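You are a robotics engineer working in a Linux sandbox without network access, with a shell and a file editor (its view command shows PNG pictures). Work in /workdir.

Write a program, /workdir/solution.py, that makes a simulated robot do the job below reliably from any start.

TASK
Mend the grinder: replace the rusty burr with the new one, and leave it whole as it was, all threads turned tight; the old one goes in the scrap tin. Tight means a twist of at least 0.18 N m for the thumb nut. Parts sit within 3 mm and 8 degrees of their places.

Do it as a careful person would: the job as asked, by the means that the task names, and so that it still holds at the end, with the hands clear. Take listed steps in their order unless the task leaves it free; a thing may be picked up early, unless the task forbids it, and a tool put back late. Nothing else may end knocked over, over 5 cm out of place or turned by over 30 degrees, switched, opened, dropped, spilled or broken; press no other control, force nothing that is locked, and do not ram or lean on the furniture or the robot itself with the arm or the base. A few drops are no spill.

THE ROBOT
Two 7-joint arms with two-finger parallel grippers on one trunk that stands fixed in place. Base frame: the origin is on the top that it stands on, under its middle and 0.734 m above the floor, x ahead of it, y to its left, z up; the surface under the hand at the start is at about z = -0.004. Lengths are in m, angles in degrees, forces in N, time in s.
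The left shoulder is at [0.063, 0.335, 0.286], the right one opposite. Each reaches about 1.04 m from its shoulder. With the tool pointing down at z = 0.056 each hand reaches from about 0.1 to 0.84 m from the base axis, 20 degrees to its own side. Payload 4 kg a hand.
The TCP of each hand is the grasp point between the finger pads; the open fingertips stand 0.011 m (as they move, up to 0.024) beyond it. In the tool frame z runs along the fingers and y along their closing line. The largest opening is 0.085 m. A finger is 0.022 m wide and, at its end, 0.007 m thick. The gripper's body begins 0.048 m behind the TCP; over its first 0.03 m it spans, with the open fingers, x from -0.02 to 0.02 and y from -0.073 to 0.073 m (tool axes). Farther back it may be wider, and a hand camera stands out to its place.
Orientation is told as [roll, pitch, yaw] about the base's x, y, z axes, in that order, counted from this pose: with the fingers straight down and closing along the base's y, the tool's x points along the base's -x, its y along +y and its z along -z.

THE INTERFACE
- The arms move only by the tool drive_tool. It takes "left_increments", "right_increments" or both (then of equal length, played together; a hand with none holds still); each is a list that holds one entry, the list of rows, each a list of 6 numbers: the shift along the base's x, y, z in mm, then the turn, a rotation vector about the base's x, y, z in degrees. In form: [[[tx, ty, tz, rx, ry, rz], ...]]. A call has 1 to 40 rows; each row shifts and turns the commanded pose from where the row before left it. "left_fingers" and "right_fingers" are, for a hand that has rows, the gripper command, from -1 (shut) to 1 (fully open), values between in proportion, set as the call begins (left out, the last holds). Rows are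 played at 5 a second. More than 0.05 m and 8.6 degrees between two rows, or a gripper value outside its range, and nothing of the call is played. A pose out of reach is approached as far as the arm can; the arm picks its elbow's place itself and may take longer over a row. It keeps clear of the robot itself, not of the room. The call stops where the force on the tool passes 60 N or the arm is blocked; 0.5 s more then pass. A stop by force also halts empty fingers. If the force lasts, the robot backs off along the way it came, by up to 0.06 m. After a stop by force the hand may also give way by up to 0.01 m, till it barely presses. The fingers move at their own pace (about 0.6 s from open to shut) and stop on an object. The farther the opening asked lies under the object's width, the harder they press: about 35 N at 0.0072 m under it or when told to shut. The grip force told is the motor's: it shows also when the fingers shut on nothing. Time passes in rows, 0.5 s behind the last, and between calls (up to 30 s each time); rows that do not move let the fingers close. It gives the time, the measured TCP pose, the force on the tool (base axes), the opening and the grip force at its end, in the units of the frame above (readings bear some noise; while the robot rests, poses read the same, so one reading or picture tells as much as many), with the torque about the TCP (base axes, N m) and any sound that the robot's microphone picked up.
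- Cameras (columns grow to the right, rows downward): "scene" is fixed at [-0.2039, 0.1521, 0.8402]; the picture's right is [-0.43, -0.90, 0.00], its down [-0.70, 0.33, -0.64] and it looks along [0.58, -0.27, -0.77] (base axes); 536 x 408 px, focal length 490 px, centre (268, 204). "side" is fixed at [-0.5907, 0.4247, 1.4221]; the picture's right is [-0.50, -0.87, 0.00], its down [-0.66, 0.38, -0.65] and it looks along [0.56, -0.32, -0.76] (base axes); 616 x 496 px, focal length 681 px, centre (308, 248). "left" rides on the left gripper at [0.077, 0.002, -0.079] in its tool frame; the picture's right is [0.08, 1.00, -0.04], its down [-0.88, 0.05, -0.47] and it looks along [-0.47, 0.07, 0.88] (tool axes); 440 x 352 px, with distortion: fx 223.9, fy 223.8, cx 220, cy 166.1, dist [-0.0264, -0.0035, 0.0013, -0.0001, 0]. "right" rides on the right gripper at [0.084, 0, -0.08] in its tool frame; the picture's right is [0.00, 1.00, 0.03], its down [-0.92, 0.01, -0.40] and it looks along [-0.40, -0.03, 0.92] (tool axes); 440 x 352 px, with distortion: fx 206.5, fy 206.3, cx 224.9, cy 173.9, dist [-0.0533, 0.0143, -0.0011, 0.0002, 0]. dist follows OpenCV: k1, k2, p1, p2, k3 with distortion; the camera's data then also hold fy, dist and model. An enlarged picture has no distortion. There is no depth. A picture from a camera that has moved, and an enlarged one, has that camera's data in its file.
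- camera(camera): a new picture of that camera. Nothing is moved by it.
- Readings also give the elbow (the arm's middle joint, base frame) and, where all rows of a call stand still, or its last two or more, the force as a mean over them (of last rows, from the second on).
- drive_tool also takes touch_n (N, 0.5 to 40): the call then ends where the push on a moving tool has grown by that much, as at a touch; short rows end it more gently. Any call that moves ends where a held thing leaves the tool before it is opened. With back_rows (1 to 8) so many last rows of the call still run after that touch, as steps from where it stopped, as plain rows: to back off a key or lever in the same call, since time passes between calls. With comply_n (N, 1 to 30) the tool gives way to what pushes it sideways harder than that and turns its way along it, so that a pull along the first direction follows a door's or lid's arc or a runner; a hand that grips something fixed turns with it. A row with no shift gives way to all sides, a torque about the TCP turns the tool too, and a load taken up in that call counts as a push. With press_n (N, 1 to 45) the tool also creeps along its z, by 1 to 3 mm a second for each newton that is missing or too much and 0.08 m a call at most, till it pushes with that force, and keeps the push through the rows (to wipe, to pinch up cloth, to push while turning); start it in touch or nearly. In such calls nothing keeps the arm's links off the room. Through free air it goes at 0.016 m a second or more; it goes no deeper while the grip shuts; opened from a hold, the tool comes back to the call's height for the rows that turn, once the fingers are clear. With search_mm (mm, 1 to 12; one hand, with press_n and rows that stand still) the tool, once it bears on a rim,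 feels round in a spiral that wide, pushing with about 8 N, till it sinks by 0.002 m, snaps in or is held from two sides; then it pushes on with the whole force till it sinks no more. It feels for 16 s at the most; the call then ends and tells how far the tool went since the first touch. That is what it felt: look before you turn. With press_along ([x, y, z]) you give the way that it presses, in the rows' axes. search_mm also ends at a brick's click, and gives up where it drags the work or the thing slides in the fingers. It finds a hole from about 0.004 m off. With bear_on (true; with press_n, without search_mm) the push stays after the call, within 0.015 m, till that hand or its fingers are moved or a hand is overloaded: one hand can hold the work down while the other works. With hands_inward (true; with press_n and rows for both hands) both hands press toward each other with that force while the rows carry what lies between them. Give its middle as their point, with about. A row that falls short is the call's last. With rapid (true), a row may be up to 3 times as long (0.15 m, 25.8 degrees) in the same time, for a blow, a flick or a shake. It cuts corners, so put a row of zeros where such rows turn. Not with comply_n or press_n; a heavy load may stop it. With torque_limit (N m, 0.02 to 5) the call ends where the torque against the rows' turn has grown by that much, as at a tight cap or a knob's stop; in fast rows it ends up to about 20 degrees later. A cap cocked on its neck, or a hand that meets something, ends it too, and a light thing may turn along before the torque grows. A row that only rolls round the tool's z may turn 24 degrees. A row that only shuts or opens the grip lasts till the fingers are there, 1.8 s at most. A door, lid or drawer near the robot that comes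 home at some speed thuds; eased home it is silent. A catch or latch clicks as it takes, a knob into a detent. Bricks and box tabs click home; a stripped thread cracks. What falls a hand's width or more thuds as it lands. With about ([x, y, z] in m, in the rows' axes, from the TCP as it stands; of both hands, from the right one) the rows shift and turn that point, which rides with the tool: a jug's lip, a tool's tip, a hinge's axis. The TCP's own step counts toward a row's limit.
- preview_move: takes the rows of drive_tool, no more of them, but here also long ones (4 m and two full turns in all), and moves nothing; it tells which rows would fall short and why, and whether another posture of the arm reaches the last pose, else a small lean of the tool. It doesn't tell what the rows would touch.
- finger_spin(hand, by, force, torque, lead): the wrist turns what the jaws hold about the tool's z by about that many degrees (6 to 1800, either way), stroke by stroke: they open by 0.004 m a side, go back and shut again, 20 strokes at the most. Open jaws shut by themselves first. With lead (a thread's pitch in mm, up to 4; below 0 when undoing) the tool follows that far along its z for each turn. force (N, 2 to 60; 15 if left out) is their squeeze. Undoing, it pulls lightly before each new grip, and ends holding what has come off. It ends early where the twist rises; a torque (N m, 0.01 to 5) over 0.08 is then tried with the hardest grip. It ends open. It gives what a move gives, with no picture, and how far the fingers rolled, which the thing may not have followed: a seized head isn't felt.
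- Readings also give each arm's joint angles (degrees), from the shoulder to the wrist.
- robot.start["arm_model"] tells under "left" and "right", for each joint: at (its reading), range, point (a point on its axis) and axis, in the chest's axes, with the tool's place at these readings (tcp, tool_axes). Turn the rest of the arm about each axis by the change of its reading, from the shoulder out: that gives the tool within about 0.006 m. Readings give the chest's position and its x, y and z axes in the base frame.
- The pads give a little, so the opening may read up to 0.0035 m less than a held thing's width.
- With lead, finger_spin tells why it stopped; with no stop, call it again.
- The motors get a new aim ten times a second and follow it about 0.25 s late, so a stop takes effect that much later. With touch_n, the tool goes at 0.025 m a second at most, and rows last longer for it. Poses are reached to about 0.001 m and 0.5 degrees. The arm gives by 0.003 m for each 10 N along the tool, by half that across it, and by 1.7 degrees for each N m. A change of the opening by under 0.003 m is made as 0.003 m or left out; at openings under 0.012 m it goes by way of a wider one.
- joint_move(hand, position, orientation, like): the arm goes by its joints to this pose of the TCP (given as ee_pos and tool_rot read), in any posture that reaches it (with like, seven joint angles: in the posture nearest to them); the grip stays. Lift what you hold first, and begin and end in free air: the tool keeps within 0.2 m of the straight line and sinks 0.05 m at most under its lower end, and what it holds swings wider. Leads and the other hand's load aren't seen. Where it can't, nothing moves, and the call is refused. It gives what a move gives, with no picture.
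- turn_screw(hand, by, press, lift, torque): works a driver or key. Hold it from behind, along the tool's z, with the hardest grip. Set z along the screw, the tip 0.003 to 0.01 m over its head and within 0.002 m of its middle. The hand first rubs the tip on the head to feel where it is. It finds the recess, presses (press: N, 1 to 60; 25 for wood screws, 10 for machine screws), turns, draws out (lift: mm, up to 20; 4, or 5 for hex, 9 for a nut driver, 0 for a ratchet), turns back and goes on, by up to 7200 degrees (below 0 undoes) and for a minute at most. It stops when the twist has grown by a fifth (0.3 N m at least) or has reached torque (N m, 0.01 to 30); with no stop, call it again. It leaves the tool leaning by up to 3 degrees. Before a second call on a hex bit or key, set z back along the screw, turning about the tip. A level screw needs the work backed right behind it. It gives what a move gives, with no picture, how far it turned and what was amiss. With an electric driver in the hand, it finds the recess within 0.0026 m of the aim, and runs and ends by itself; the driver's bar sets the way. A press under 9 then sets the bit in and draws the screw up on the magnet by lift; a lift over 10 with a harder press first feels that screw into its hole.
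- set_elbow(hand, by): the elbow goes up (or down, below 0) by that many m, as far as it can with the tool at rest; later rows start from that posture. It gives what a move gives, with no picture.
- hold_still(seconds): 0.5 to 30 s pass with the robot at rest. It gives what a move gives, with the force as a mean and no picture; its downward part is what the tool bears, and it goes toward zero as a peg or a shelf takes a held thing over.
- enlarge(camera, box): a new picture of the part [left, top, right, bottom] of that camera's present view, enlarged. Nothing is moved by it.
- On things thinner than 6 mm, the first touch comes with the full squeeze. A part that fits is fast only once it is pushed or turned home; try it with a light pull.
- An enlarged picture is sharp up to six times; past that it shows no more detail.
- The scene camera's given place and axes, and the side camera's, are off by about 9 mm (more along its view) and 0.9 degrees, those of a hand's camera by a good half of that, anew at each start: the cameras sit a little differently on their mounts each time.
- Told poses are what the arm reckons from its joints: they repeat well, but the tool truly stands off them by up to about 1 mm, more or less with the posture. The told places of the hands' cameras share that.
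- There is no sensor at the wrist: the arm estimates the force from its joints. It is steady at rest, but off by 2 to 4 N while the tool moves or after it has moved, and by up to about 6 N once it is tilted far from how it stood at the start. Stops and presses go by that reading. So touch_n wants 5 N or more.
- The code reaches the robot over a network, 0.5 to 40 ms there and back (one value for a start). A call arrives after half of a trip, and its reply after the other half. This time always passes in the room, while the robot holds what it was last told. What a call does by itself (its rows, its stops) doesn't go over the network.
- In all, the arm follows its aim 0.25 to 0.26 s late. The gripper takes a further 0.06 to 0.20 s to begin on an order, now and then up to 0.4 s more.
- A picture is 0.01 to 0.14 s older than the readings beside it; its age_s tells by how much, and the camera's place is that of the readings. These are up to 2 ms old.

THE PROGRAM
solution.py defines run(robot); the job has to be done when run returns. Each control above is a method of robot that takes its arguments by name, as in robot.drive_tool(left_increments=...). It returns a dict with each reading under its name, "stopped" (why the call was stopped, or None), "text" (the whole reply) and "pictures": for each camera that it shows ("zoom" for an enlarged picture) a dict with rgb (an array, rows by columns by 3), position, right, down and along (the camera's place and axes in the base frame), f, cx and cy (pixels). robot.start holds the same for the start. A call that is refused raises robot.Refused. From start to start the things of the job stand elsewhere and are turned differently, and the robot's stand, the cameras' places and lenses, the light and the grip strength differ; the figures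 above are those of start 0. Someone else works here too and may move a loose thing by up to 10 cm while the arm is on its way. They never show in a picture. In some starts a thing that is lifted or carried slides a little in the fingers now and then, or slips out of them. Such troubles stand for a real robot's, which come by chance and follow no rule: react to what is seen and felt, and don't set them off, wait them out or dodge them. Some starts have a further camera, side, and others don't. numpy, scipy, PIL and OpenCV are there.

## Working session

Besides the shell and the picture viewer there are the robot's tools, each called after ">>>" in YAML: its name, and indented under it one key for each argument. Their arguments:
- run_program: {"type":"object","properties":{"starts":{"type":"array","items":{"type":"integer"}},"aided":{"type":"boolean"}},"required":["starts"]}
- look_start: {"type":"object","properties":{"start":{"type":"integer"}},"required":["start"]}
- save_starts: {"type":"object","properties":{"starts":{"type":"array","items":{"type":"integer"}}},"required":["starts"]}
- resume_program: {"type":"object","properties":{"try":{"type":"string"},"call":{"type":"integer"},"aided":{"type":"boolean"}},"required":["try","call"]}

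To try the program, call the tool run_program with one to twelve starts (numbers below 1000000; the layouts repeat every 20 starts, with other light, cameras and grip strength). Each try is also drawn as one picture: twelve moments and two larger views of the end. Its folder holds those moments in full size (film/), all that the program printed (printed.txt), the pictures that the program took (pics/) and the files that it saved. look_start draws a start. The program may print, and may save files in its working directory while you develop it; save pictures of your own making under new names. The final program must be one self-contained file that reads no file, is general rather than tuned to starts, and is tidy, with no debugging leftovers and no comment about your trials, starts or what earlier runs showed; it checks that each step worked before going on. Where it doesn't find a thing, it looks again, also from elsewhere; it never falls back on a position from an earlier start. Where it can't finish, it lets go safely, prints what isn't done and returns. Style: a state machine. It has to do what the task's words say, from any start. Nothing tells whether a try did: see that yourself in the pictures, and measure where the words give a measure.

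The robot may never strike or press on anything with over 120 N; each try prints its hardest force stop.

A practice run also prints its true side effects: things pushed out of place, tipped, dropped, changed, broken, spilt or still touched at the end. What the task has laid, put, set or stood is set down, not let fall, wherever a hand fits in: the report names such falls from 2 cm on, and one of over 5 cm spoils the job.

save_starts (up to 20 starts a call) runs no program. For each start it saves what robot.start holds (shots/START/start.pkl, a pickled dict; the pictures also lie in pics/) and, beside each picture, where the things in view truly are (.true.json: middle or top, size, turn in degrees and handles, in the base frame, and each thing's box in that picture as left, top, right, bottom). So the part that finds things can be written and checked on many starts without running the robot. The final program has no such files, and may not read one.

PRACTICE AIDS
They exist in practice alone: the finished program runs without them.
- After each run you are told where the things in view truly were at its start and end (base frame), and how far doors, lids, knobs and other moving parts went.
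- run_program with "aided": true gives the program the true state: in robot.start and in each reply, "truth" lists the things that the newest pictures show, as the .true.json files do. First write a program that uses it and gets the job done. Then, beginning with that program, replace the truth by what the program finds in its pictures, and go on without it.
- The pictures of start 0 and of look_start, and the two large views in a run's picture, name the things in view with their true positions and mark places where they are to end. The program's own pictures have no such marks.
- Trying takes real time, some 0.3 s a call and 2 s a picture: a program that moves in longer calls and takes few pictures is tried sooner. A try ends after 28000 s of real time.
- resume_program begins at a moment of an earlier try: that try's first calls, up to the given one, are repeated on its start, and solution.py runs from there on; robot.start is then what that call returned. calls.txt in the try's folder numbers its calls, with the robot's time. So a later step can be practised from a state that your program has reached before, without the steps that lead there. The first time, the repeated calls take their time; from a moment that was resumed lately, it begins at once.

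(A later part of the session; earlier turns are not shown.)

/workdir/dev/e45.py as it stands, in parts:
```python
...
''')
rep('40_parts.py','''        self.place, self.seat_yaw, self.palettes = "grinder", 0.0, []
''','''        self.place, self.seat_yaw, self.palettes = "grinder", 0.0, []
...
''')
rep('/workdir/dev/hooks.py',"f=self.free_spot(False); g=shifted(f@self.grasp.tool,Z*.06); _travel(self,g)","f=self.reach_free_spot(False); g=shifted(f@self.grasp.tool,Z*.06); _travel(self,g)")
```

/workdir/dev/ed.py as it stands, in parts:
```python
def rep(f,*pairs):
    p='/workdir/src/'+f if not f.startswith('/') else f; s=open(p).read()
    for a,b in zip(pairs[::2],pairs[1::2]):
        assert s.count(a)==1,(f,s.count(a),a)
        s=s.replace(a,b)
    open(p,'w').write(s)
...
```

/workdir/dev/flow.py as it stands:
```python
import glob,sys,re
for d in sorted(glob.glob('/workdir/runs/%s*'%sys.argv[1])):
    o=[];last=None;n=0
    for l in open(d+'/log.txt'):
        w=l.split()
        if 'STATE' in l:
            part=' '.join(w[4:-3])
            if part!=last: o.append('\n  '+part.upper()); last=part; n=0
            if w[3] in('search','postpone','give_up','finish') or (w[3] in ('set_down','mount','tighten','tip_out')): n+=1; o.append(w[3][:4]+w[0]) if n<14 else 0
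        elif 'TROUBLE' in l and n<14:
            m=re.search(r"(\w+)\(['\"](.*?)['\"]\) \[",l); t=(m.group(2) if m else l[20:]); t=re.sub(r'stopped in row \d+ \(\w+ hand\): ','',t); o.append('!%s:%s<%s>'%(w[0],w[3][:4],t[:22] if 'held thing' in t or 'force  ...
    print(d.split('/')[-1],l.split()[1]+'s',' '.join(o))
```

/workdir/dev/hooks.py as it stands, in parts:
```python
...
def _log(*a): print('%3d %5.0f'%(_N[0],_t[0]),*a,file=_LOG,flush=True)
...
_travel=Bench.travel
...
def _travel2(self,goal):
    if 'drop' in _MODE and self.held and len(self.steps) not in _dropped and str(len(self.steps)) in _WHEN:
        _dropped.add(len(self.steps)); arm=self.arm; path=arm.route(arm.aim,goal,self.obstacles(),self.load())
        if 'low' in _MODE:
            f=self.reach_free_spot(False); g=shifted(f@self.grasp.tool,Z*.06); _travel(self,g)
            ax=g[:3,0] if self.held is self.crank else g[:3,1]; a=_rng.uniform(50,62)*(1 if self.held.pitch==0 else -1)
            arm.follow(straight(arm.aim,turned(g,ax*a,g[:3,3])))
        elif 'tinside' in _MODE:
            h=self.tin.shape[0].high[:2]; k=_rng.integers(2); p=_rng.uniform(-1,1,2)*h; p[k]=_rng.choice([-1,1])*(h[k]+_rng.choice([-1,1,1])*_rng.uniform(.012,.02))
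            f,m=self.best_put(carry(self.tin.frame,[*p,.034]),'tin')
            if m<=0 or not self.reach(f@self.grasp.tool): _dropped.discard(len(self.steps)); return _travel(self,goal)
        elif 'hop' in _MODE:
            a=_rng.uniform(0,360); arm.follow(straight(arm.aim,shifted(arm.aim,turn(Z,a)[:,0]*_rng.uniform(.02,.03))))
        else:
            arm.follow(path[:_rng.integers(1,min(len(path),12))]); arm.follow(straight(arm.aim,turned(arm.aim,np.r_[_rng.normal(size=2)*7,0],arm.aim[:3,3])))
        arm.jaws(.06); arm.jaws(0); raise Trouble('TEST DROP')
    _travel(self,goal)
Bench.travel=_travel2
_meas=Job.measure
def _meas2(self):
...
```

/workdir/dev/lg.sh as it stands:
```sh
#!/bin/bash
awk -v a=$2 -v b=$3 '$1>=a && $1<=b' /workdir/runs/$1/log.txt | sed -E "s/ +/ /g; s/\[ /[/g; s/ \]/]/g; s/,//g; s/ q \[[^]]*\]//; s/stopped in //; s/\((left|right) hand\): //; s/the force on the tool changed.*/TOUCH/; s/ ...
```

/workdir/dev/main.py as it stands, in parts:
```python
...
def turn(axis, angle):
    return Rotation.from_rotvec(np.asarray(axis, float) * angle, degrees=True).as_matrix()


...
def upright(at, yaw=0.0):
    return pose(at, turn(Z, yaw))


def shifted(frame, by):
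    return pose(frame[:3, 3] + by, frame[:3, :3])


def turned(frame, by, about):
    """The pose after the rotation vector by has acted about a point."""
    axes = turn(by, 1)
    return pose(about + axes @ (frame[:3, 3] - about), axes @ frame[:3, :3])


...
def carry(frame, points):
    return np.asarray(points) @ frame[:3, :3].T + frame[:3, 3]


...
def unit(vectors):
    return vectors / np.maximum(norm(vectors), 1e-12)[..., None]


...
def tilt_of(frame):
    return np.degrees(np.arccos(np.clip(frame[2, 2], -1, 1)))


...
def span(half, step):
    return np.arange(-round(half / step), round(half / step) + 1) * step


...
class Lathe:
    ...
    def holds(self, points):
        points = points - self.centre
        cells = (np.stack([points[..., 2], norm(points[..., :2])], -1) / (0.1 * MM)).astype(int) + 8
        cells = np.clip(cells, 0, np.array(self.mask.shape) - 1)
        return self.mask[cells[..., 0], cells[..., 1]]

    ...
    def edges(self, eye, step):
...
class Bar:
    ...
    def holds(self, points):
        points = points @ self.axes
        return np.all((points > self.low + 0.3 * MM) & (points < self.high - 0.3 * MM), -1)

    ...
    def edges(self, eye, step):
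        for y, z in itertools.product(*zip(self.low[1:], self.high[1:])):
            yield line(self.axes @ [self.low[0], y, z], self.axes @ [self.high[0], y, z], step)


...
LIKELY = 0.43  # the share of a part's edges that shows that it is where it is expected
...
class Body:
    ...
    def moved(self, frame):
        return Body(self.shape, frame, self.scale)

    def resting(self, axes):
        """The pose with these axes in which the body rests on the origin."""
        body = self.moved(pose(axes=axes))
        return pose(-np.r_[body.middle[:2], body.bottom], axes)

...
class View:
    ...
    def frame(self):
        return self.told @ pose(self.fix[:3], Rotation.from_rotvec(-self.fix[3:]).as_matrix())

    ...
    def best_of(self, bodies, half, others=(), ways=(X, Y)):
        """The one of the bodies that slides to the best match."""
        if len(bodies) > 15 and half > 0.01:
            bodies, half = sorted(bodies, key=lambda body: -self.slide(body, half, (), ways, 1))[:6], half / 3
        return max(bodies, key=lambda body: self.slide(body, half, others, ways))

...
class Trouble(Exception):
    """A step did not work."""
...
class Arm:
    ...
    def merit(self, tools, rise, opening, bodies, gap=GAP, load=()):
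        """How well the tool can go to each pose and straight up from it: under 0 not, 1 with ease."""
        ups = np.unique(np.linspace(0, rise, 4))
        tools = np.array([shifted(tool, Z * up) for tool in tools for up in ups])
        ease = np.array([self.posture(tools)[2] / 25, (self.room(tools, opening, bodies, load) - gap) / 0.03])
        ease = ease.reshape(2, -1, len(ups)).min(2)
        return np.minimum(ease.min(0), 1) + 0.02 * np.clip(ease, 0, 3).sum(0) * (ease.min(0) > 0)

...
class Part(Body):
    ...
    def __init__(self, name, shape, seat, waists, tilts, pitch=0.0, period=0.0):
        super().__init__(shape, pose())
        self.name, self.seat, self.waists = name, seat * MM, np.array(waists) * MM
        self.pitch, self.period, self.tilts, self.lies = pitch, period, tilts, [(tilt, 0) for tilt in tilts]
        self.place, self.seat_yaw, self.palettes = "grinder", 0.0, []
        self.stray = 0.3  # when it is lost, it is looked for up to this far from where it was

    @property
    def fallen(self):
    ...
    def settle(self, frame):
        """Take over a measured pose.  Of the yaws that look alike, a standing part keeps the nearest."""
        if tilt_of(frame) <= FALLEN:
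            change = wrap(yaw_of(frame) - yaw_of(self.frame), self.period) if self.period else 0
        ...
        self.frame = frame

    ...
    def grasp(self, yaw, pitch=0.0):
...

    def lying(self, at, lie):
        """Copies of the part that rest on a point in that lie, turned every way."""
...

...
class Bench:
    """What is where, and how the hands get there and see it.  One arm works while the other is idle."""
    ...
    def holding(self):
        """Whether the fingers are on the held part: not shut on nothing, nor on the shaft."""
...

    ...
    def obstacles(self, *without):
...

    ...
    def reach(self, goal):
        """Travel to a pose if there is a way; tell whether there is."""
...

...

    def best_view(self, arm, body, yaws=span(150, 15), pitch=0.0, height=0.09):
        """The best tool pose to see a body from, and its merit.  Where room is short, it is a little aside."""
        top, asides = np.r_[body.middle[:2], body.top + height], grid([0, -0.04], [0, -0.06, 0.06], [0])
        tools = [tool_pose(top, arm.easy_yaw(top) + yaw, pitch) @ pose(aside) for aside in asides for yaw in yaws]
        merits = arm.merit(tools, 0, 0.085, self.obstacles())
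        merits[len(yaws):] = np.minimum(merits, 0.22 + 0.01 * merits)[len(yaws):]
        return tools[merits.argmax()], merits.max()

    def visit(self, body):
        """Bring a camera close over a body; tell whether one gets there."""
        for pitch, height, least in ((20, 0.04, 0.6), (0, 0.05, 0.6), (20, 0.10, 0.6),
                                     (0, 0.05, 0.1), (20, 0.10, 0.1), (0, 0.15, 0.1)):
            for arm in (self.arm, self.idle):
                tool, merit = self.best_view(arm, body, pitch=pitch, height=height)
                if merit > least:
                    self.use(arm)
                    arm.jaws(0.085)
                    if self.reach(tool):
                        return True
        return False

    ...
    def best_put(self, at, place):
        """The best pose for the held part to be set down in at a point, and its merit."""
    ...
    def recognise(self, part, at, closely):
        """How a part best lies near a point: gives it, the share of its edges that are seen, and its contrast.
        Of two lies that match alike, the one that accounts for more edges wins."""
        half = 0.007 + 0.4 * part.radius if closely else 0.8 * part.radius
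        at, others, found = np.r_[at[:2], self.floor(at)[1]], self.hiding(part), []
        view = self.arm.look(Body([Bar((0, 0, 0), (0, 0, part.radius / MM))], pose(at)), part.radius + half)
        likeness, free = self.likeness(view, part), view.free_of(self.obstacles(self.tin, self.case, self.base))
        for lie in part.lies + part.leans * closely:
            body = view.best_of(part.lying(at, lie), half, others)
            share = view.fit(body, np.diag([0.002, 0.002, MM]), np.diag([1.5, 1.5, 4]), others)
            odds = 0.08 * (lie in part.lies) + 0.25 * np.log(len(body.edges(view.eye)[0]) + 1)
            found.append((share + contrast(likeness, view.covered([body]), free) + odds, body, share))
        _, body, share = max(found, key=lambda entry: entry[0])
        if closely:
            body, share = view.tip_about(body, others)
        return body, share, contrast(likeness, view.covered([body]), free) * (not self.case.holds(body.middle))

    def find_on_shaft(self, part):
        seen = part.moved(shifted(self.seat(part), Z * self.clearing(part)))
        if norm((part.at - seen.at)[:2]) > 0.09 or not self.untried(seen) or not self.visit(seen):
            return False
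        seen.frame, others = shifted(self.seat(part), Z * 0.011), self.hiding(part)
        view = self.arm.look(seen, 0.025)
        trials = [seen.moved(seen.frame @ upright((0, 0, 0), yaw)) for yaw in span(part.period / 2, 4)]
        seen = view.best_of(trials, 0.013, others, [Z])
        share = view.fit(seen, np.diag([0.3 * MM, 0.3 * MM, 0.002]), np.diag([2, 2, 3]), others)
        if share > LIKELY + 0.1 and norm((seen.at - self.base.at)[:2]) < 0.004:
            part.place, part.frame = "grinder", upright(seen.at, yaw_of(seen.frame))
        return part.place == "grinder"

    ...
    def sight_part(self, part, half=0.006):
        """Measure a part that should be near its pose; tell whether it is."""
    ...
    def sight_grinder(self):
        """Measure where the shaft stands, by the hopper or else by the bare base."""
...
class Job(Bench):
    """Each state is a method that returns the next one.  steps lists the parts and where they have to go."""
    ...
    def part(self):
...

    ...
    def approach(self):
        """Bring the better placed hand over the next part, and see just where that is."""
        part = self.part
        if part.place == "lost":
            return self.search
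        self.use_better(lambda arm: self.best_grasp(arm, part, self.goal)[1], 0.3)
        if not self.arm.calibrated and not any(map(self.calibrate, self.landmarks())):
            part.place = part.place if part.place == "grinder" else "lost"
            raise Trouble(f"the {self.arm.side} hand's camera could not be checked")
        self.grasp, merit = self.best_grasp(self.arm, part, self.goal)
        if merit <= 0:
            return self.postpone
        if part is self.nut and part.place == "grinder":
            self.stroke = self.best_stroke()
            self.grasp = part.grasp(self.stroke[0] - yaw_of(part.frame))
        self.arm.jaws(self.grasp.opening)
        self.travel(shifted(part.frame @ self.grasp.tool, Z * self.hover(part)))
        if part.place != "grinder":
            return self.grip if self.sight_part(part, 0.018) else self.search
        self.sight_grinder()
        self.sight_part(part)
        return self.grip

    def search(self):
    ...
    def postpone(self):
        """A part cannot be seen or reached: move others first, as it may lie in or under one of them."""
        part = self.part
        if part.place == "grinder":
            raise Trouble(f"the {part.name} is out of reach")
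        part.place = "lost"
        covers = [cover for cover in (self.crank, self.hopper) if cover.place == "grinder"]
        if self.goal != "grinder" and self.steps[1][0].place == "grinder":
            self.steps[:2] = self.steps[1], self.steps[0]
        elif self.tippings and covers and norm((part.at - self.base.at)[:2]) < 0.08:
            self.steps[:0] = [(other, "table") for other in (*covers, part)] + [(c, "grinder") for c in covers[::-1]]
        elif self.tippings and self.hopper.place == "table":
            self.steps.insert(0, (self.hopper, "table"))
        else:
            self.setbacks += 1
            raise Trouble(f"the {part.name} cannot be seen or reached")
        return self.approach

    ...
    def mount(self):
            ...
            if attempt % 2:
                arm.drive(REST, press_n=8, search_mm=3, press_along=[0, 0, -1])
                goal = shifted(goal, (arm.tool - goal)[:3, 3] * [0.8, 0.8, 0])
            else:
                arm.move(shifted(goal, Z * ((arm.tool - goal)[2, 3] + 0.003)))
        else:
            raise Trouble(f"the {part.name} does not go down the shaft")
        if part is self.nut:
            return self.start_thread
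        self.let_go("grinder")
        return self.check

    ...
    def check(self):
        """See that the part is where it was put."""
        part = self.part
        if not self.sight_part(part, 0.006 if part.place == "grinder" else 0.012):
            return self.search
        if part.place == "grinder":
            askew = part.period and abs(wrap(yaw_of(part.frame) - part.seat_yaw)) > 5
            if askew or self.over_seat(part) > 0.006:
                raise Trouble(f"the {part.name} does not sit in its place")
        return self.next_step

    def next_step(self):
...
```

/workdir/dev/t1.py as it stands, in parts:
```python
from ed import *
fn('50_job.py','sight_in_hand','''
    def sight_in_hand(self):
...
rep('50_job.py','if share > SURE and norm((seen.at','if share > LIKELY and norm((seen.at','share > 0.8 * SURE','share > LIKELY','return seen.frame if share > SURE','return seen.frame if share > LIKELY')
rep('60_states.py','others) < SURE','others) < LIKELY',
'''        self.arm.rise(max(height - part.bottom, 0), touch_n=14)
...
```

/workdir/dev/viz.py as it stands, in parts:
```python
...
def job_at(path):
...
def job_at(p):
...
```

View /tmp/m.png

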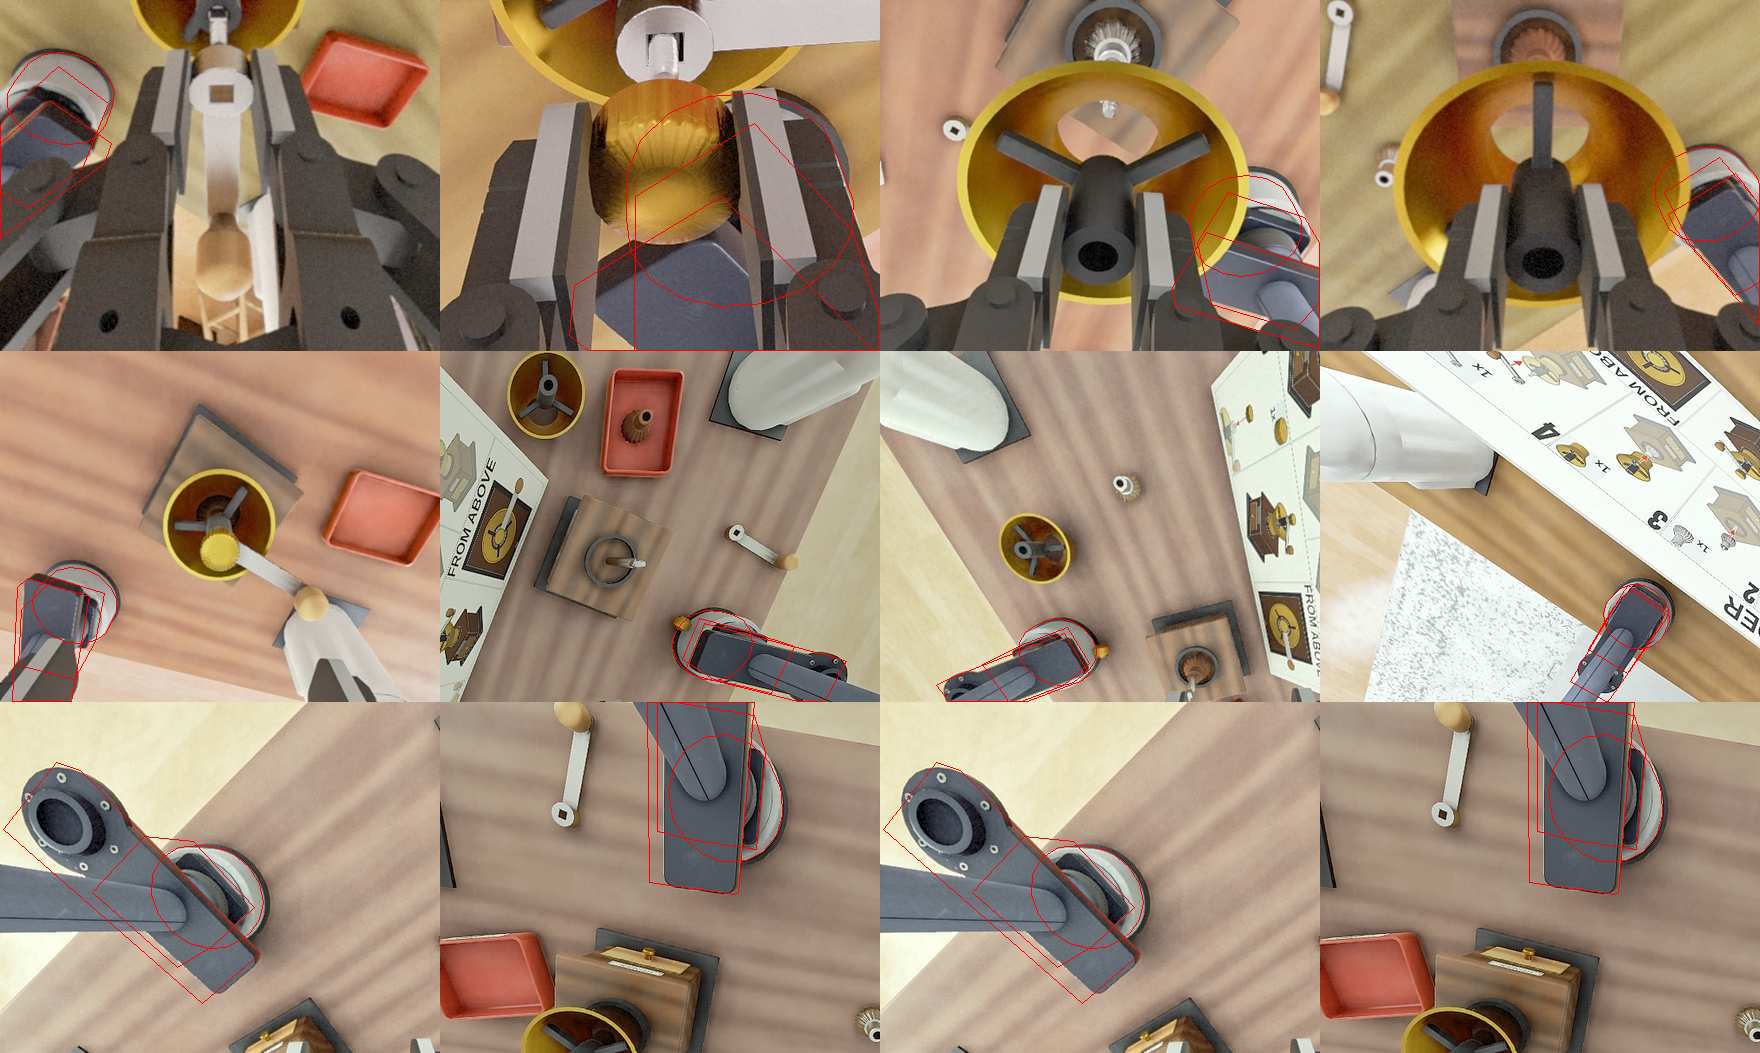

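```bash
cd /workdir/dev; python - <<'E'
from ed import rep, fn
rep('40_parts.py','''        self.stray = 0.3  # when it is lost, it is looked for up to this far from where it was
''','''        self.stray = 0.3  # when it is lost, it is looked for up to this far from where it was
        self.doubtful = False  # once it has given trouble, it may lie otherwise than it seems to
''')
rep('50_job.py','''    def best_view(self, arm, body, yaws=span(150, 15), pitch=0.0, height=0.09):
        """The best tool pose to see a body from, and its merit.  Where room is short, it is a little aside."""
''','''    def best_view(self, arm, body, yaws=span(150, 15), pitch=0.0, height=0.09, screens=()):
        """The best tool pose to see a body from, past the screens, and its merit.  Where room is short,
        it is a little aside."""
''','''        merits[len(yaws):] = np.minimum(merits, 0.22 + 0.01 * merits)[len(yaws):]
''','''        merits[len(yaws):] = np.minimum(merits, 0.22 + 0.01 * merits)[len(yaws):]
        rays = np.linspace(body.middle, [carry(tool, arm.lens.eye) for tool in tools], 60)[4:]
        merits /= 1 + np.any([screen.holds(rays).any(0) for screen in screens], 0)
''','''self.best_view(arm, body, pitch=pitch, height=height)''','''self.best_view(arm, body, pitch=pitch, height=height, screens=self.obstacles())''',
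'''        Of two lies that match alike, the one that accounts for more edges wins."""''','''        Of lies that match alike, the expected one wins, and else the one that accounts for more edges."""''',
'''        for lie in part.lies + part.leans * closely:
            body = view.best_of(part.lying(at, lie), half, others)
''','''        guesses = [(part.lying(at, lie), 0.08 * (lie in part.lies)) for lie in part.lies + part.leans * closely]
        for bodies, odds in guesses + [([part.moved(part.frame)], 0.14)] * (part.place != "lost"):
            body = view.best_of(bodies, half, others)
''','''            odds = 0.08 * (lie in part.lies) + 0.25 * np.log(len(body.edges(view.eye)[0]) + 1)
''','''            odds += 0.25 * np.log(len(body.edges(view.eye)[0]) + 1)
''','''    def find_on_shaft(self, part):''','''    def correct_lie(self, part):
        """See whether a doubtful part clearly lies otherwise than it seemed to; tell whether it does."""
        if part.doubtful and part.place != "grinder":
            seen, share, _ = self.recognise(part, part.middle, closely=False)
            if share > LIKELY and seen.frame[:3, 2] @ part.frame[:3, 2] < 0.85:
                part.settle(seen.frame)
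                return True
        return False

    def find_on_shaft(self, part):''')
rep('60_states.py','''        if part.place != "grinder":
            return self.grip if self.sight_part(part, 0.018) else self.search
        self.sight_grinder()
        self.sight_part(part)
        return self.grip
''','''        if part.place == "grinder":
            self.sight_grinder()
            self.sight_part(part)
        elif not self.sight_part(part, 0.018):
            return self.search
        return self.next_step if self.correct_lie(part) else self.grip
''','''        part = self.part
        part.place = "lost"
        if self.find_on_shaft''','''        part = self.part
        part.place, part.doubtful = "lost", True
        if self.find_on_shaft''','''                raise Trouble(f"the {part.name} does not sit in its place")
        return self.next_step''','''                raise Trouble(f"the {part.name} does not sit in its place")
        self.correct_lie(part)
        return self.next_step''','''            return self.start
        if self.holding():''','''            return self.start
        self.part.doubtful = True
        if self.holding():''')
rep('/workdir/dev/hooks.py','''        elif 'hop' in _MODE:''','''        elif 'stand' in _MODE:
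            for _ in range(12):
                a=_rng.uniform(-10,85)*arm.mirror[1]; f,m=self.best_put(turn(Z,a)@[_rng.uniform(.068,.09),0,self.table+.01],'tin')
                if m>0 and self.reach(shifted(f@self.grasp.tool,Z*.02)): break
            else: _dropped.discard(len(self.steps)); return _travel(self,goal)
        elif 'hop' in _MODE:''','''_meas=Job.measure''','''_cl=Bench.correct_lie
def _cl2(self,part):
    before=tilt_of(part.frame); r=_cl(self,part); t=_T.get({'crank':'grinder crank','hopper':'brass hopper','new burr':'burr'}.get(part.name,part.name),{})
    if part.doubtful and part.place!='grinder': _log('REVIEW',part.name,'changed' if r else 'kept','%.0f -> %.0f'%(before,tilt_of(part.frame)),'true',t.get('tilt'))
    return r
Bench.correct_lie=_cl2
_fl=Bench.find_loose
def _fl2(self,part):
    r=_fl(self,part)
    if r and 'confuse' in _MODE and part is self.nut and _rng.uniform()<.6:
        b=part.moved(turned(part.frame,unit(np.cross(part.frame[:3,2],Z+.01*X))*180,part.middle)); part.settle(shifted(b.frame,Z*(part.bottom-b.bottom))); _log('CONFUSED')
    return r
Bench.find_loose=_fl2
_meas=Job.measure''')
E
echo "drop confuse 8 4 1" > mode.txt; python build.py hooks.py; awk 'length>120' main.py | wc -l; python - <<'E'
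import sys; sys.path.insert(0,'/workdir/dev')
from viz import *
j=job_at('/workdir/runs/037_start2017/state/130_check.pkl'); j.nut.place='lost'
for ang in (-90,-18,20,60):
    b=j.nut.moved(upright(turn(Z,ang)@[.0625,0,j.table],ang)@j.nut.resting(turn(X,90)))
    print(ang,[[round(j.best_view(j.arm,b,pitch=p,height=h,screens=s)[1],2) for s in ((),j.obstacles())] for p,h in ((20,.04),(0,.05),(20,.1),(0,.15))])
E
```

```text
0
-90 [[np.float64(-0.01), np.float64(-0.01)], [np.float64(-0.05), np.float64(-0.05)], [np.float64(0.13), np.float64(0.13)], [np.float64(0.22), np.float64(0.22)]]
-18 [[np.float64(0.04), np.float64(0.02)], [np.float64(0.06), np.float64(0.06)], [np.float64(0.22), np.float64(0.22)], [np.float64(0.35), np.float64(0.35)]]
20 [[np.float64(0.22), np.float64(0.22)], [np.float64(0.08), np.float64(0.08)], [np.float64(0.22), np.float64(0.22)], [np.float64(0.34), np.float64(0.34)]]
60 [[np.float64(0.23), np.float64(0.23)], [np.float64(0.23), np.float64(0.23)], [np.float64(0.23), np.float64(0.23)], [np.float64(0.23), np.float64(0.23)]]
```

>>> run_program:
  starts: [2040,2041,2044,2047,2050,2052,2055,2059]
  aided: true

```text
start 2040: the program ran to its end; ended at 1212 s after 648 calls; force stops 0; side effects: none; picture: runs/040_start2040/film.png
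truly, at the start (base frame, m): grinder base middle [0.201, -0.014, 0.088], turned -57.0 degrees; burr middle [0.248, 0.098, 0.015], turned -84.0 degrees; brass hopper middle [0.201, -0.014, 0.118], turned -57.0 degrees; grinder crank middle [0.223, -0.048, 0.173], turned -57.0 degrees; thumb nut middle [0.201, -0.014, 0.178], turned -57.0 degrees; rusty burr middle [0.201, -0.014, 0.098], turned -57.0 degrees; scrap top [0.272, -0.336, 0.0], turned -83.0 degrees; grinder leaflet middle [0.467, -0.179, 0.129], turned -80.0 degrees; scrap tin middle [0.272, -0.336, 0.008], turned -83.0 degrees
truly, at the end (base frame, m): grinder base middle [0.201, -0.015, 0.088], turned -58.0 degrees; burr middle [0.201, -0.015, 0.098], turned 180.0 degrees; brass hopper middle [0.201, -0.015, 0.118], turned -59.0 degrees; grinder crank middle [0.221, -0.049, 0.173], turned -60.0 degrees; thumb nut middle [0.201, -0.015, 0.178], turned -7.0 degrees; rusty burr middle [0.274, -0.336, 0.019], turned -59.0 degrees; scrap top [0.272, -0.336, 0.0], turned -83.0 degrees
The thumb nut took a twist of 0.26 N m.
The grinder is mended.

start 2041: the program ran to its end; ended at 1757 s after 1099 calls; force stops 0; side effects: none; picture: runs/040_start2041/film.png
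truly, at the start (base frame, m): grinder base middle [0.246, 0.026, 0.095], turned -131.0 degrees; burr middle [0.238, 0.226, 0.018], turned -54.0 degrees; brass hopper middle [0.246, 0.026, 0.127], turned -131.0 degrees; grinder crank middle [0.218, -0.006, 0.182], turned -131.0 degrees; thumb nut middle [0.246, 0.026, 0.191], turned -58.0 degrees; rusty burr middle [0.246, 0.026, 0.106], turned -131.0 degrees; scrap top [0.25, -0.194, 0.002], turned -60.0 degrees; grinder leaflet middle [0.52, 0.006, 0.131], turned -91.0 degrees; scrap tin middle [0.25, -0.194, 0.011], turned -60.0 degrees
truly, at the end (base frame, m): grinder base middle [0.247, 0.026, 0.095], turned -131.0 degrees; burr middle [0.247, 0.026, 0.106], turned 86.0 degrees; brass hopper middle [0.247, 0.026, 0.127], turned 109.0 degrees; grinder crank middle [0.219, -0.005, 0.184], turned -132.0 degrees; thumb nut middle [0.247, 0.026, 0.19], turned 80.0 degrees; rusty burr middle [0.253, -0.196, 0.022], turned -144.0 degrees; scrap top [0.254, -0.199, 0.002], turned -56.0 degrees
The thumb nut took a twist of 0.37 N m.
The grinder is mended.

start 2044: the program ran to its end; ended at 794 s after 448 calls; force stops 0; side effects: none; picture: runs/040_start2044/film.png
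truly, at the start (base frame, m): grinder base middle [0.44, -0.045, 0.081], turned 62.0 degrees; burr middle [0.438, -0.225, 0.009], turned 78.0 degrees; brass hopper middle [0.44, -0.045, 0.111], turned 62.0 degrees; grinder crank middle [0.458, -0.01, 0.165], turned 62.0 degrees; thumb nut middle [0.44, -0.045, 0.17], turned 62.0 degrees; rusty burr middle [0.44, -0.045, 0.091], turned 62.0 degrees; scrap top [0.482, 0.235, -0.006], turned 92.0 degrees; grinder leaflet middle [0.188, 0.025, 0.123], turned 79.0 degrees; scrap tin middle [0.482, 0.235, 0.003], turned 92.0 degrees
truly, at the end (base frame, m): grinder base middle [0.439, -0.045, 0.081], turned 61.0 degrees; burr middle [0.439, -0.045, 0.091], turned 37.0 degrees; brass hopper middle [0.439, -0.045, 0.111], turned 61.0 degrees; grinder crank middle [0.459, -0.011, 0.164], turned 59.0 degrees; thumb nut middle [0.439, -0.045, 0.17], turned 102.0 degrees; rusty burr middle [0.481, 0.235, 0.013], turned -43.0 degrees; scrap top [0.482, 0.235, -0.006], turned 92.0 degrees
The thumb nut took a twist of 0.27 N m.
The grinder is mended.

start 2047: the program ran to its end; ended at 991 s after 544 calls; force stops 0; side effects: none; picture: runs/040_start2047/film.png
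truly, at the start (base frame, m): grinder base middle [0.488, 0.008, 0.088], turned 118.0 degrees; burr middle [0.482, -0.125, 0.011], turned 87.0 degrees; brass hopper middle [0.488, 0.008, 0.119], turned 118.0 degrees; grinder crank middle [0.468, 0.045, 0.176], turned 118.0 degrees; thumb nut middle [0.488, 0.008, 0.182], turned 118.0 degrees; rusty burr middle [0.488, 0.008, 0.098], turned 118.0 degrees; scrap top [0.38, 0.268, -0.005], turned 89.0 degrees; grinder leaflet middle [0.196, -0.003, 0.124], turned 100.0 degrees
truly, at the end (base frame, m): grinder base middle [0.487, 0.008, 0.088], turned 117.0 degrees; burr middle [0.487, 0.008, 0.098], turned -31.0 degrees; brass hopper middle [0.487, 0.007, 0.119], turned 116.0 degrees; grinder crank middle [0.469, 0.045, 0.176], turned 115.0 degrees; thumb nut middle [0.487, 0.008, 0.182], turned -38.0 degrees; rusty burr middle [0.378, 0.268, 0.015], turned 134.0 degrees; scrap top [0.38, 0.268, -0.005], turned 89.0 degrees
The thumb nut took a twist of 0.26 N m.
The grinder is mended.

start 2050: the program ran to its end; ended at 2511 s after 1873 calls; force stops 0; side effects: ml nut on the floor; picture: runs/040_start2050/film.png
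truly, at the start (base frame, m): grinder base middle [0.489, 0.054, 0.085], turned 153.0 degrees; burr middle [0.724, 0.053, 0.012], turned -157.0 degrees; brass hopper middle [0.489, 0.054, 0.115], turned 153.0 degrees; grinder crank middle [0.453, 0.073, 0.168], turned 153.0 degrees; thumb nut middle [0.489, 0.054, 0.176], turned -23.0 degrees; rusty burr middle [0.489, 0.054, 0.095], turned 153.0 degrees; scrap top [0.315, 0.108, -0.003], turned -177.0 degrees; scrap tin middle [0.315, 0.108, 0.005], turned -177.0 degrees; grinder leaflet middle [0.587, -0.21, 0.126], turned 159.0 degrees
truly, at the end (base frame, m): grinder base middle [0.489, 0.054, 0.085], turned 153.0 degrees; burr middle [0.724, 0.053, 0.012], turned -157.0 degrees; brass hopper middle [0.249, -0.186, 0.032], turned -59.0 degrees; grinder crank middle [0.318, -0.038, 0.008], turned 45.0 degrees; thumb nut middle [0.103, -0.658, -0.72], turned 60.0 degrees; rusty burr middle [0.314, 0.107, 0.016], turned -57.0 degrees; scrap top [0.315, 0.108, -0.003], turned -177.0 degrees; scrap tin middle [0.315, 0.108, 0.005], turned -177.0 degrees
Not done: thumb nut to the table; new burr to the grinder; hopper to the grinder; crank to the grinder; thumb nut to the grinder

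start 2052: the program ran to its end; ended at 995 s after 580 calls; force stops 0; side effects: none; picture: runs/040_start2052/film.png
truly, at the start (base frame, m): grinder base middle [0.188, -0.133, 0.093], turned -104.0 degrees; burr middle [0.193, 0.151, 0.018], turned -75.0 degrees; brass hopper middle [0.188, -0.133, 0.123], turned -104.0 degrees; grinder crank middle [0.178, -0.173, 0.177], turned -104.0 degrees; thumb nut middle [0.188, -0.133, 0.185], turned 68.0 degrees; rusty burr middle [0.188, -0.133, 0.102], turned -104.0 degrees; scrap top [0.226, -0.319, 0.002], turned -86.0 degrees; grinder leaflet middle [0.489, -0.087, 0.131], turned -76.0 degrees; scrap tin middle [0.226, -0.319, 0.011], turned -86.0 degrees
truly, at the end (base frame, m): grinder base middle [0.188, -0.132, 0.093], turned -104.0 degrees; burr middle [0.188, -0.132, 0.102], turned 28.0 degrees; brass hopper middle [0.187, -0.132, 0.123], turned -103.0 degrees; grinder crank middle [0.177, -0.171, 0.179], turned -106.0 degrees; thumb nut middle [0.188, -0.132, 0.184], turned -176.0 degrees; rusty burr middle [0.227, -0.319, 0.022], turned -134.0 degrees; scrap top [0.226, -0.319, 0.002], turned -86.0 degrees
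The thumb nut took a twist of 0.30 N m.
The grinder is mended.

start 2055: the program ran to its end; ended at 1003 s after 376 calls; force stops 0; side effects: none; picture: runs/040_start2055/film.png
truly, at the start (base frame, m): grinder base middle [0.229, -0.022, 0.086], turned -90.0 degrees; burr middle [0.186, 0.217, 0.013], turned -97.0 degrees; brass hopper middle [0.229, -0.022, 0.116], turned -90.0 degrees; grinder crank middle [0.229, -0.061, 0.17], turned -90.0 degrees; thumb nut middle [0.229, -0.022, 0.175], turned -90.0 degrees; rusty burr middle [0.229, -0.022, 0.096], turned -90.0 degrees; scrap top [0.168, -0.199, -0.002], turned -105.0 degrees; grinder leaflet middle [0.47, 0.069, 0.127], turned -97.0 degrees; scrap tin middle [0.168, -0.199, 0.007], turned -105.0 degrees
truly, at the end (base frame, m): grinder base middle [0.229, -0.022, 0.086], turned -90.0 degrees; burr middle [0.186, 0.217, 0.013], turned -97.0 degrees; brass hopper middle [0.229, -0.022, 0.116], turned -90.0 degrees; grinder crank middle [-0.009, -0.152, 0.009], turned 165.0 degrees; thumb nut middle [-0.073, 0.117, 0.007], turned 15.0 degrees; rusty burr middle [0.229, -0.022, 0.096], turned -90.0 degrees; scrap top [0.168, -0.199, -0.002], turned -105.0 degrees; scrap tin middle [0.168, -0.199, 0.007], turned -105.0 degrees
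Not done: thumb nut to the table; hopper to the table; rusty burr to the tin; new burr to the grinder; hopper to the grinder; crank to the grinder; thumb nut to the grinder

start 2059: the program ran to its end; ended at 1124 s after 614 calls; force stops 0; side effects: ml burr was dropped, not set down; ml nut was dropped, not set down; picture: runs/040_start2059/film.png
truly, at the start (base frame, m): grinder base middle [0.204, -0.018, 0.091], turned -48.0 degrees; burr middle [0.181, 0.234, 0.015], turned -104.0 degrees; brass hopper middle [0.204, -0.018, 0.122], turned -48.0 degrees; grinder crank middle [0.231, -0.049, 0.179], turned -48.0 degrees; thumb nut middle [0.204, -0.018, 0.184], turned -48.0 degrees; rusty burr middle [0.204, -0.018, 0.101], turned -48.0 degrees; scrap top [0.166, -0.192, 0.0], turned -88.0 degrees; grinder leaflet middle [0.423, -0.035, 0.128], turned -91.0 degrees
truly, at the end (base frame, m): grinder base middle [0.204, -0.018, 0.091], turned -48.0 degrees; burr middle [0.204, -0.018, 0.101], turned -86.0 degrees; brass hopper middle [0.204, -0.018, 0.122], turned -49.0 degrees; grinder crank middle [0.231, -0.049, 0.179], turned -49.0 degrees; thumb nut middle [0.204, -0.018, 0.184], turned 94.0 degrees; rusty burr middle [0.165, -0.192, 0.02], turned -62.0 degrees; scrap top [0.166, -0.192, 0.0], turned -88.0 degrees
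The thumb nut took a twist of 0.33 N m.
The grinder is mended.
```

```bash
cd /workdir/dev; python flow.py 040 | cut -c1-260 | grep -E "^040|!" | head -50; for d in ../runs/040_*; do echo $(basename $d) $(grep -hE "REVIEW|CONFUSED" $d/log.txt | awk '{if($3=="CONFUSED")printf "[C%s] ",$1; else printf "%s:%s%s>%s(%s) ",$1,substr($4,1,1),$(NF-4),$(NF-2),$NF}'); done
```

```text
040_start2040 1212s 
  THUMB NUT set_133 !137:set_<TEST DROP> sear140 set_158 set_181 set_204 
  NEW BURR moun316 !320:moun<TEST DROP> sear323 set_361 moun384 
  HOPPER !412:grip<the fingers missed the hopper> sear418 moun436 
  THUMB NUT moun479 !483:moun<TEST DROP> sear486 set_503 set_521 moun546 tigh631 
040_start2041 1757s 
  THUMB NUT set_124 !128:set_<TEST DROP> sear131 post237 
  THUMB NUT sear264 !310:sear<the hand did not follow> sear313 post441 
  NEW BURR moun754 !758:moun<TEST DROP> sear761 moun783 
  HOPPER !815:appr<the hand did not follow> moun837 !838:moun<the held thing left th> sear841 set_857 moun882 
  THUMB NUT moun938 !942:moun<TEST DROP> sear945 moun978 tigh1073 
040_start2044 794s 
  THUMB NUT set_124 !128:set_<TEST DROP> sear131 set_149 
  NEW BURR moun230 !234:moun<TEST DROP> sear237 moun265 
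  THUMB NUT moun329 !333:moun<TEST DROP> sear336 moun356 tigh429 
040_start2047 991s 
  THUMB NUT set_134 !138:set_<TEST DROP> sear141 
  NEW BURR moun214 !218:moun<TEST DROP> sear221 set_244 moun265 
  THUMB NUT set_351 !355:set_<TEST DROP> sear358 set_387 set_411 moun437 tigh528 
040_start2050 2511s 
  THUMB NUT set_126 !130:set_<TEST DROP> sear133 post235 
  HOPPER !1144:appr<the hand did not follow> tip_1166 !1172:tip_<the arm was blocked (upper arm on something outs> set_1175 
  THUMB NUT sear1337 post1479 !1479:post<the thumb nut cannot be seen or reached> sear1482 post1611 !1611:post<the thumb nut cannot be seen or reached> sear1614 post1745 !1745:post<the thumb nut cannot be seen or reached> sear1748 post1871 !1871:post<the thumb
040_start2052 995s 
  THUMB NUT set_123 !127:set_<TEST DROP> sear130 set_152 
  NEW BURR moun235 !239:moun<TEST DROP> sear242 set_309 moun330 
  THUMB NUT moun409 !413:moun<TEST DROP> sear416 set_439 set_462 moun486 tigh559 
040_start2055 1003s 
  THUMB NUT set_139 !143:set_<TEST DROP> sear146 !196:sear<the hand did not follow> sear199 post286 
  THUMB NUT sear322 set_352 !352:set_<there is no room to put the thumb nut down> set_354 !354:set_<there is no room to put the thumb nut down> set_356 !356:set_<there is no room to put the thumb nut down> set_358 !358:set_<there is no room to put the thumb nu
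040_start2059 1124s 
  THUMB NUT set_123 !127:set_<TEST DROP> sear130 set_182 sear193 set_217 set_243 
  NEW BURR moun343 !347:moun<TEST DROP> sear350 moun375 
  THUMB NUT moun453 !457:moun<TEST DROP> sear460 !492:appr<there is no clear way for the hand> moun518 tigh597 
040_start2040 [C150] 154:t90>90(90) 169:t0>180(180) 177:t179>179(180) 194:t89>89(90) 200:t88>88(90) 213:t0>0(0) 357:n108>108(107) 373:n0>0(0) 379:n0>0(0) 431:h0>0(0) 474:t0>0(0) 499:t179>179(179) 513:t90>90(90) 517:t88>88(90) 533:t0>0(0) 541:t0>0(0)
040_start2041 [C714] 718:t90>91(90) 728:t90>90(90) 745:t49>0(0) 778:n0>0(0) 832:h0>0(0) 853:h72>72(71) 870:h0>0(0) 877:h0>0(0) 933:t0>0(0) [C952] 956:t177>0(0) 973:t0>0(0)
040_start2044 145:t115>115(114) 159:t45>0(0) 260:n0>0(0) 324:t0>0(0) [C343] 347:t176>0(0) 351:t0>0(0)
040_start2047 240:n108>108(107) 254:n0>0(0) 260:n0>0(0) 347:t0>0(0) 383:t180>180(179) 401:t90>90(90) 407:t90>90(90) 421:t0>0(0) 432:t0>0(0)
040_start2050 1161:h0>0(0) 1189:h0>0(0) 1315:h0>0(0) 1334:h0>0(0)
040_start2052 148:t0>0(0) 162:t0>0(0) 305:n108>108(107) 321:n0>0(0) 325:n0>0(0) 404:t0>0(0) 435:t180>180(180) 452:t89>89(90) 458:t89>89(90) 474:t0>0(0) 481:t0>0(0)
040_start2055 348:t91>91(90)
040_start2059 [C140] 144:t90>91(90) 178:t89>89(90) [C206] 213:t178>178(0) 229:t86>89(90) 239:t89>89(90) 259:t0>0(0) 370:n0>0(0) 448:t0>0(0) [C481] 509:t179>0(0) 513:t0>0(0)
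```

```bash
cd /workdir/dev; for d in ../runs/040_*; do echo $(basename $d) $(grep -B2 "TEST DROP" $d/log.txt | grep "0.41" | sed -E 's/.*\} (\[[^]]*\]).*/\1/' | tr -s ' '); done; bash lg.sh 040_start2059 343 349 130 | grep -v fit; bash lg.sh 040_start2059 379 388 130; echo; bash lg.sh 040_start2055 346 354 170 | grep -v recognise;  grep "^351" ../runs/040_start2055/log.txt | grep -o "q \[.*\]"
```

```text
040_start2040 [168.6 207.9 63.5]
040_start2041
040_start2044 [627.9 -42.7 111.4]
040_start2047 [ 382.8 -101.2 67.2]
040_start2050
040_start2052 [235.4 56.2 89.6]
040_start2055
040_start2059
343 656 STATE mount new burr right cpu 82
344 658  r 7 [186.4 231.6 264.6] [-0.1 29.9 -14.9] F [-0.8 2.9 -1.5] Mz 0.2 w 17.6 45.0 
345 659  r 3 [186.9 231.9 265.] [0.4 35.4 -14.6] F [-1.1 1.4 -2.4] Mz 0.01 w 17.6 45.2 
346 660  r 1 {f: 0.41} [186.8 232.1 265.] [0.5 35.4 -14.5] F [-1.2 1.4 -1.3] Mz 0.0 w 60.0 0.0 [heard: thud]
346 660 HEARD [heard: thud]
347 662  r 1 {f: -1.0} [186.7 232.1 264.8] [0.4 35.4 -14.6] F [-1.2 1.4 -1.3] Mz 0.01 w 0.0 34.2 
347 662 TROUBLE mount Trouble(TEST DROP) [(mount 1808) (stand_off 1190) (_travel2 2046)]
347 662 STATE recover new burr right cpu 82
348 662  r 2 [186.7 232.1 264.9] [0.4 35.4 -14.5] F [-1.2 1.4 -1.3] Mz 0.0 w 0.0 34.1 
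349 664  r 1 {f: -0.23} [186.7 232.1 264.8] [0.4 35.4 -14.5] F [-1.1 1.4 -1.3] Mz 0.03 w 32.8 0.0 
379 707 fit sight grinder base 0.95 [202.8 -18.1 -4.6] yaw -48.2 tilt 0.0 ERR [-1.2 0.9 0.3] yaw -0 tilt(true) 0
380 709  r 4 [210.3 -22.3 259.6] [0.0 29.6 -30.2] F [-1.9 1.4 -1.3] Mz -0.01 w 17.6 44.6 
381 710  r 3 [210.5 -22.3 246.6] [-0.1 29.7 -30.2] F [-0.9 2.3 -1.4] Mz 0.19 w 17.6 44.5 
382 710 fit sight_in_hand burr 0.69 [202.8 -18. 197.9] yaw 14.9 tilt 0.0 ERR [-1.2 1. 1.5] yaw 101 tilt(true) 1
382 710 fit sight_in_hand burr 0.69 [202.8 -18. 197.9] yaw 14.9 tilt 0.0 ERR [-1.2 1. 1.5] yaw 101 tilt(true) 1
383 712  r 4 [210.1 -22.4 238.5] [-0.1 29.7 -30.2] F [-2.7 2.2 -1.8] Mz 0.07 w 17.6 44.9 
384 720  r 40 {touch_n: 6} [210.2 -22. 132.] [-0.1 29.7 -30.2] F [-0.4 1.0 0.2] Mz 0.14 w 17.6 44.7 ["row 39 TOUCH
385 721  r 1 {f: -0.23} [210.2 -22. 131.9] [-0.1 29.7 -30.2] F [-0.7 1.4 0.0] Mz 0.14 w 32.8 0.0 
386 723  r 9 [210.1 -22.9 217.] [-0.1 29.7 -30.2] F [-1.1 2.8 -1.7] Mz 0.07 w 32.8 0.1 
386 723 STATE check new burr right cpu 92
387 723 fit sight burr 0.56 [202.7 -17.9 83.3] yaw 14.9 tilt 0.0 ERR [-1.3 0.1 1.9] yaw 101 tilt(true) 0
387 723 STATE approach hopper right cpu 92
388 725  r 1 {f: -0.19} [210.1 -23. 216.9] [-0.1 29.7 -30.2] F [-1.2 2.8 -1.7] Mz 0.06 w 35.6 0.0 

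346 607  l 7 [-80.8 114.8 78.1] [-0.2 -25.2 13.1] F [1.1 -0.3 0.4] Mz -0.09 w 32.9 0.0 
347 607 fit sight thumb nut 0.77 [-76.5 125.7 5.8] yaw 14.6 tilt 90.7 ERR [0.8 0. -1.3] yaw 2 tilt(true) 90 nutyaw 13.0
348 607 REVIEW thumb nut kept 91 -> 91 true 90
348 607 STATE grip thumb nut left cpu 50
349 609  l 3 [-80.8 114.4 78.1] [1.5 -24.9 13.8] F [1.1 -0.6 1.5] Mz -0.07 w 32.9 0.1 
350 612  l 4 {touch_n: 9} [-80.3 115. 22.6] [1.5 -24.9 13.8] F [-0.6 -0.2 1.1] Mz 0.11 w 32.9 0.0 
351 613  l 1 {f: -1.0} [-80.4 115. 22.7] [1.5 -24.9 13.8] F [-0.7 -0.3 1.1] Mz 0.12 w 17.8 40.7 
351 613 STATE lift thumb nut left cpu 50
352 615  l 5 {touch_n: 10} [-80.3 115.1 63.8] [1.5 -24.9 13.8] F [0.5 0.6 0.3] Mz -0.06 w 17.8 40.7 
352 615 STATE set_down thumb nut left cpu 50
352 615 TROUBLE set_down Trouble(there is no room to put the thumb nut down) [(set_down 1767) (reach_free_spot 1312)]
352 615 STATE recover thumb nut left cpu 111
353 646  l 2 [-80.2 115.2 63.8] [1.5 -24.9 13.8] F [0.5 0.6 0.3] Mz -0.07 w 17.8 40.9 
353 646 STATE lift thumb nut left cpu 111
354 647  l 3 {touch_n: 10} [-80.2 115.2 63.8] [1.5 -24.9 13.8] F [0.5 0.5 0.3] Mz -0.06 w 17.8 41.0 
354 647 STATE set_down thumb nut left cpu 111
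354 647 TROUBLE set_down Trouble(there is no room to put the thumb nut down) [(set_down 1767) (reach_free_spot 1312)]
354 647 STATE recover thumb nut left cpu 172
q [135  40   0 122  17  40  14]
```

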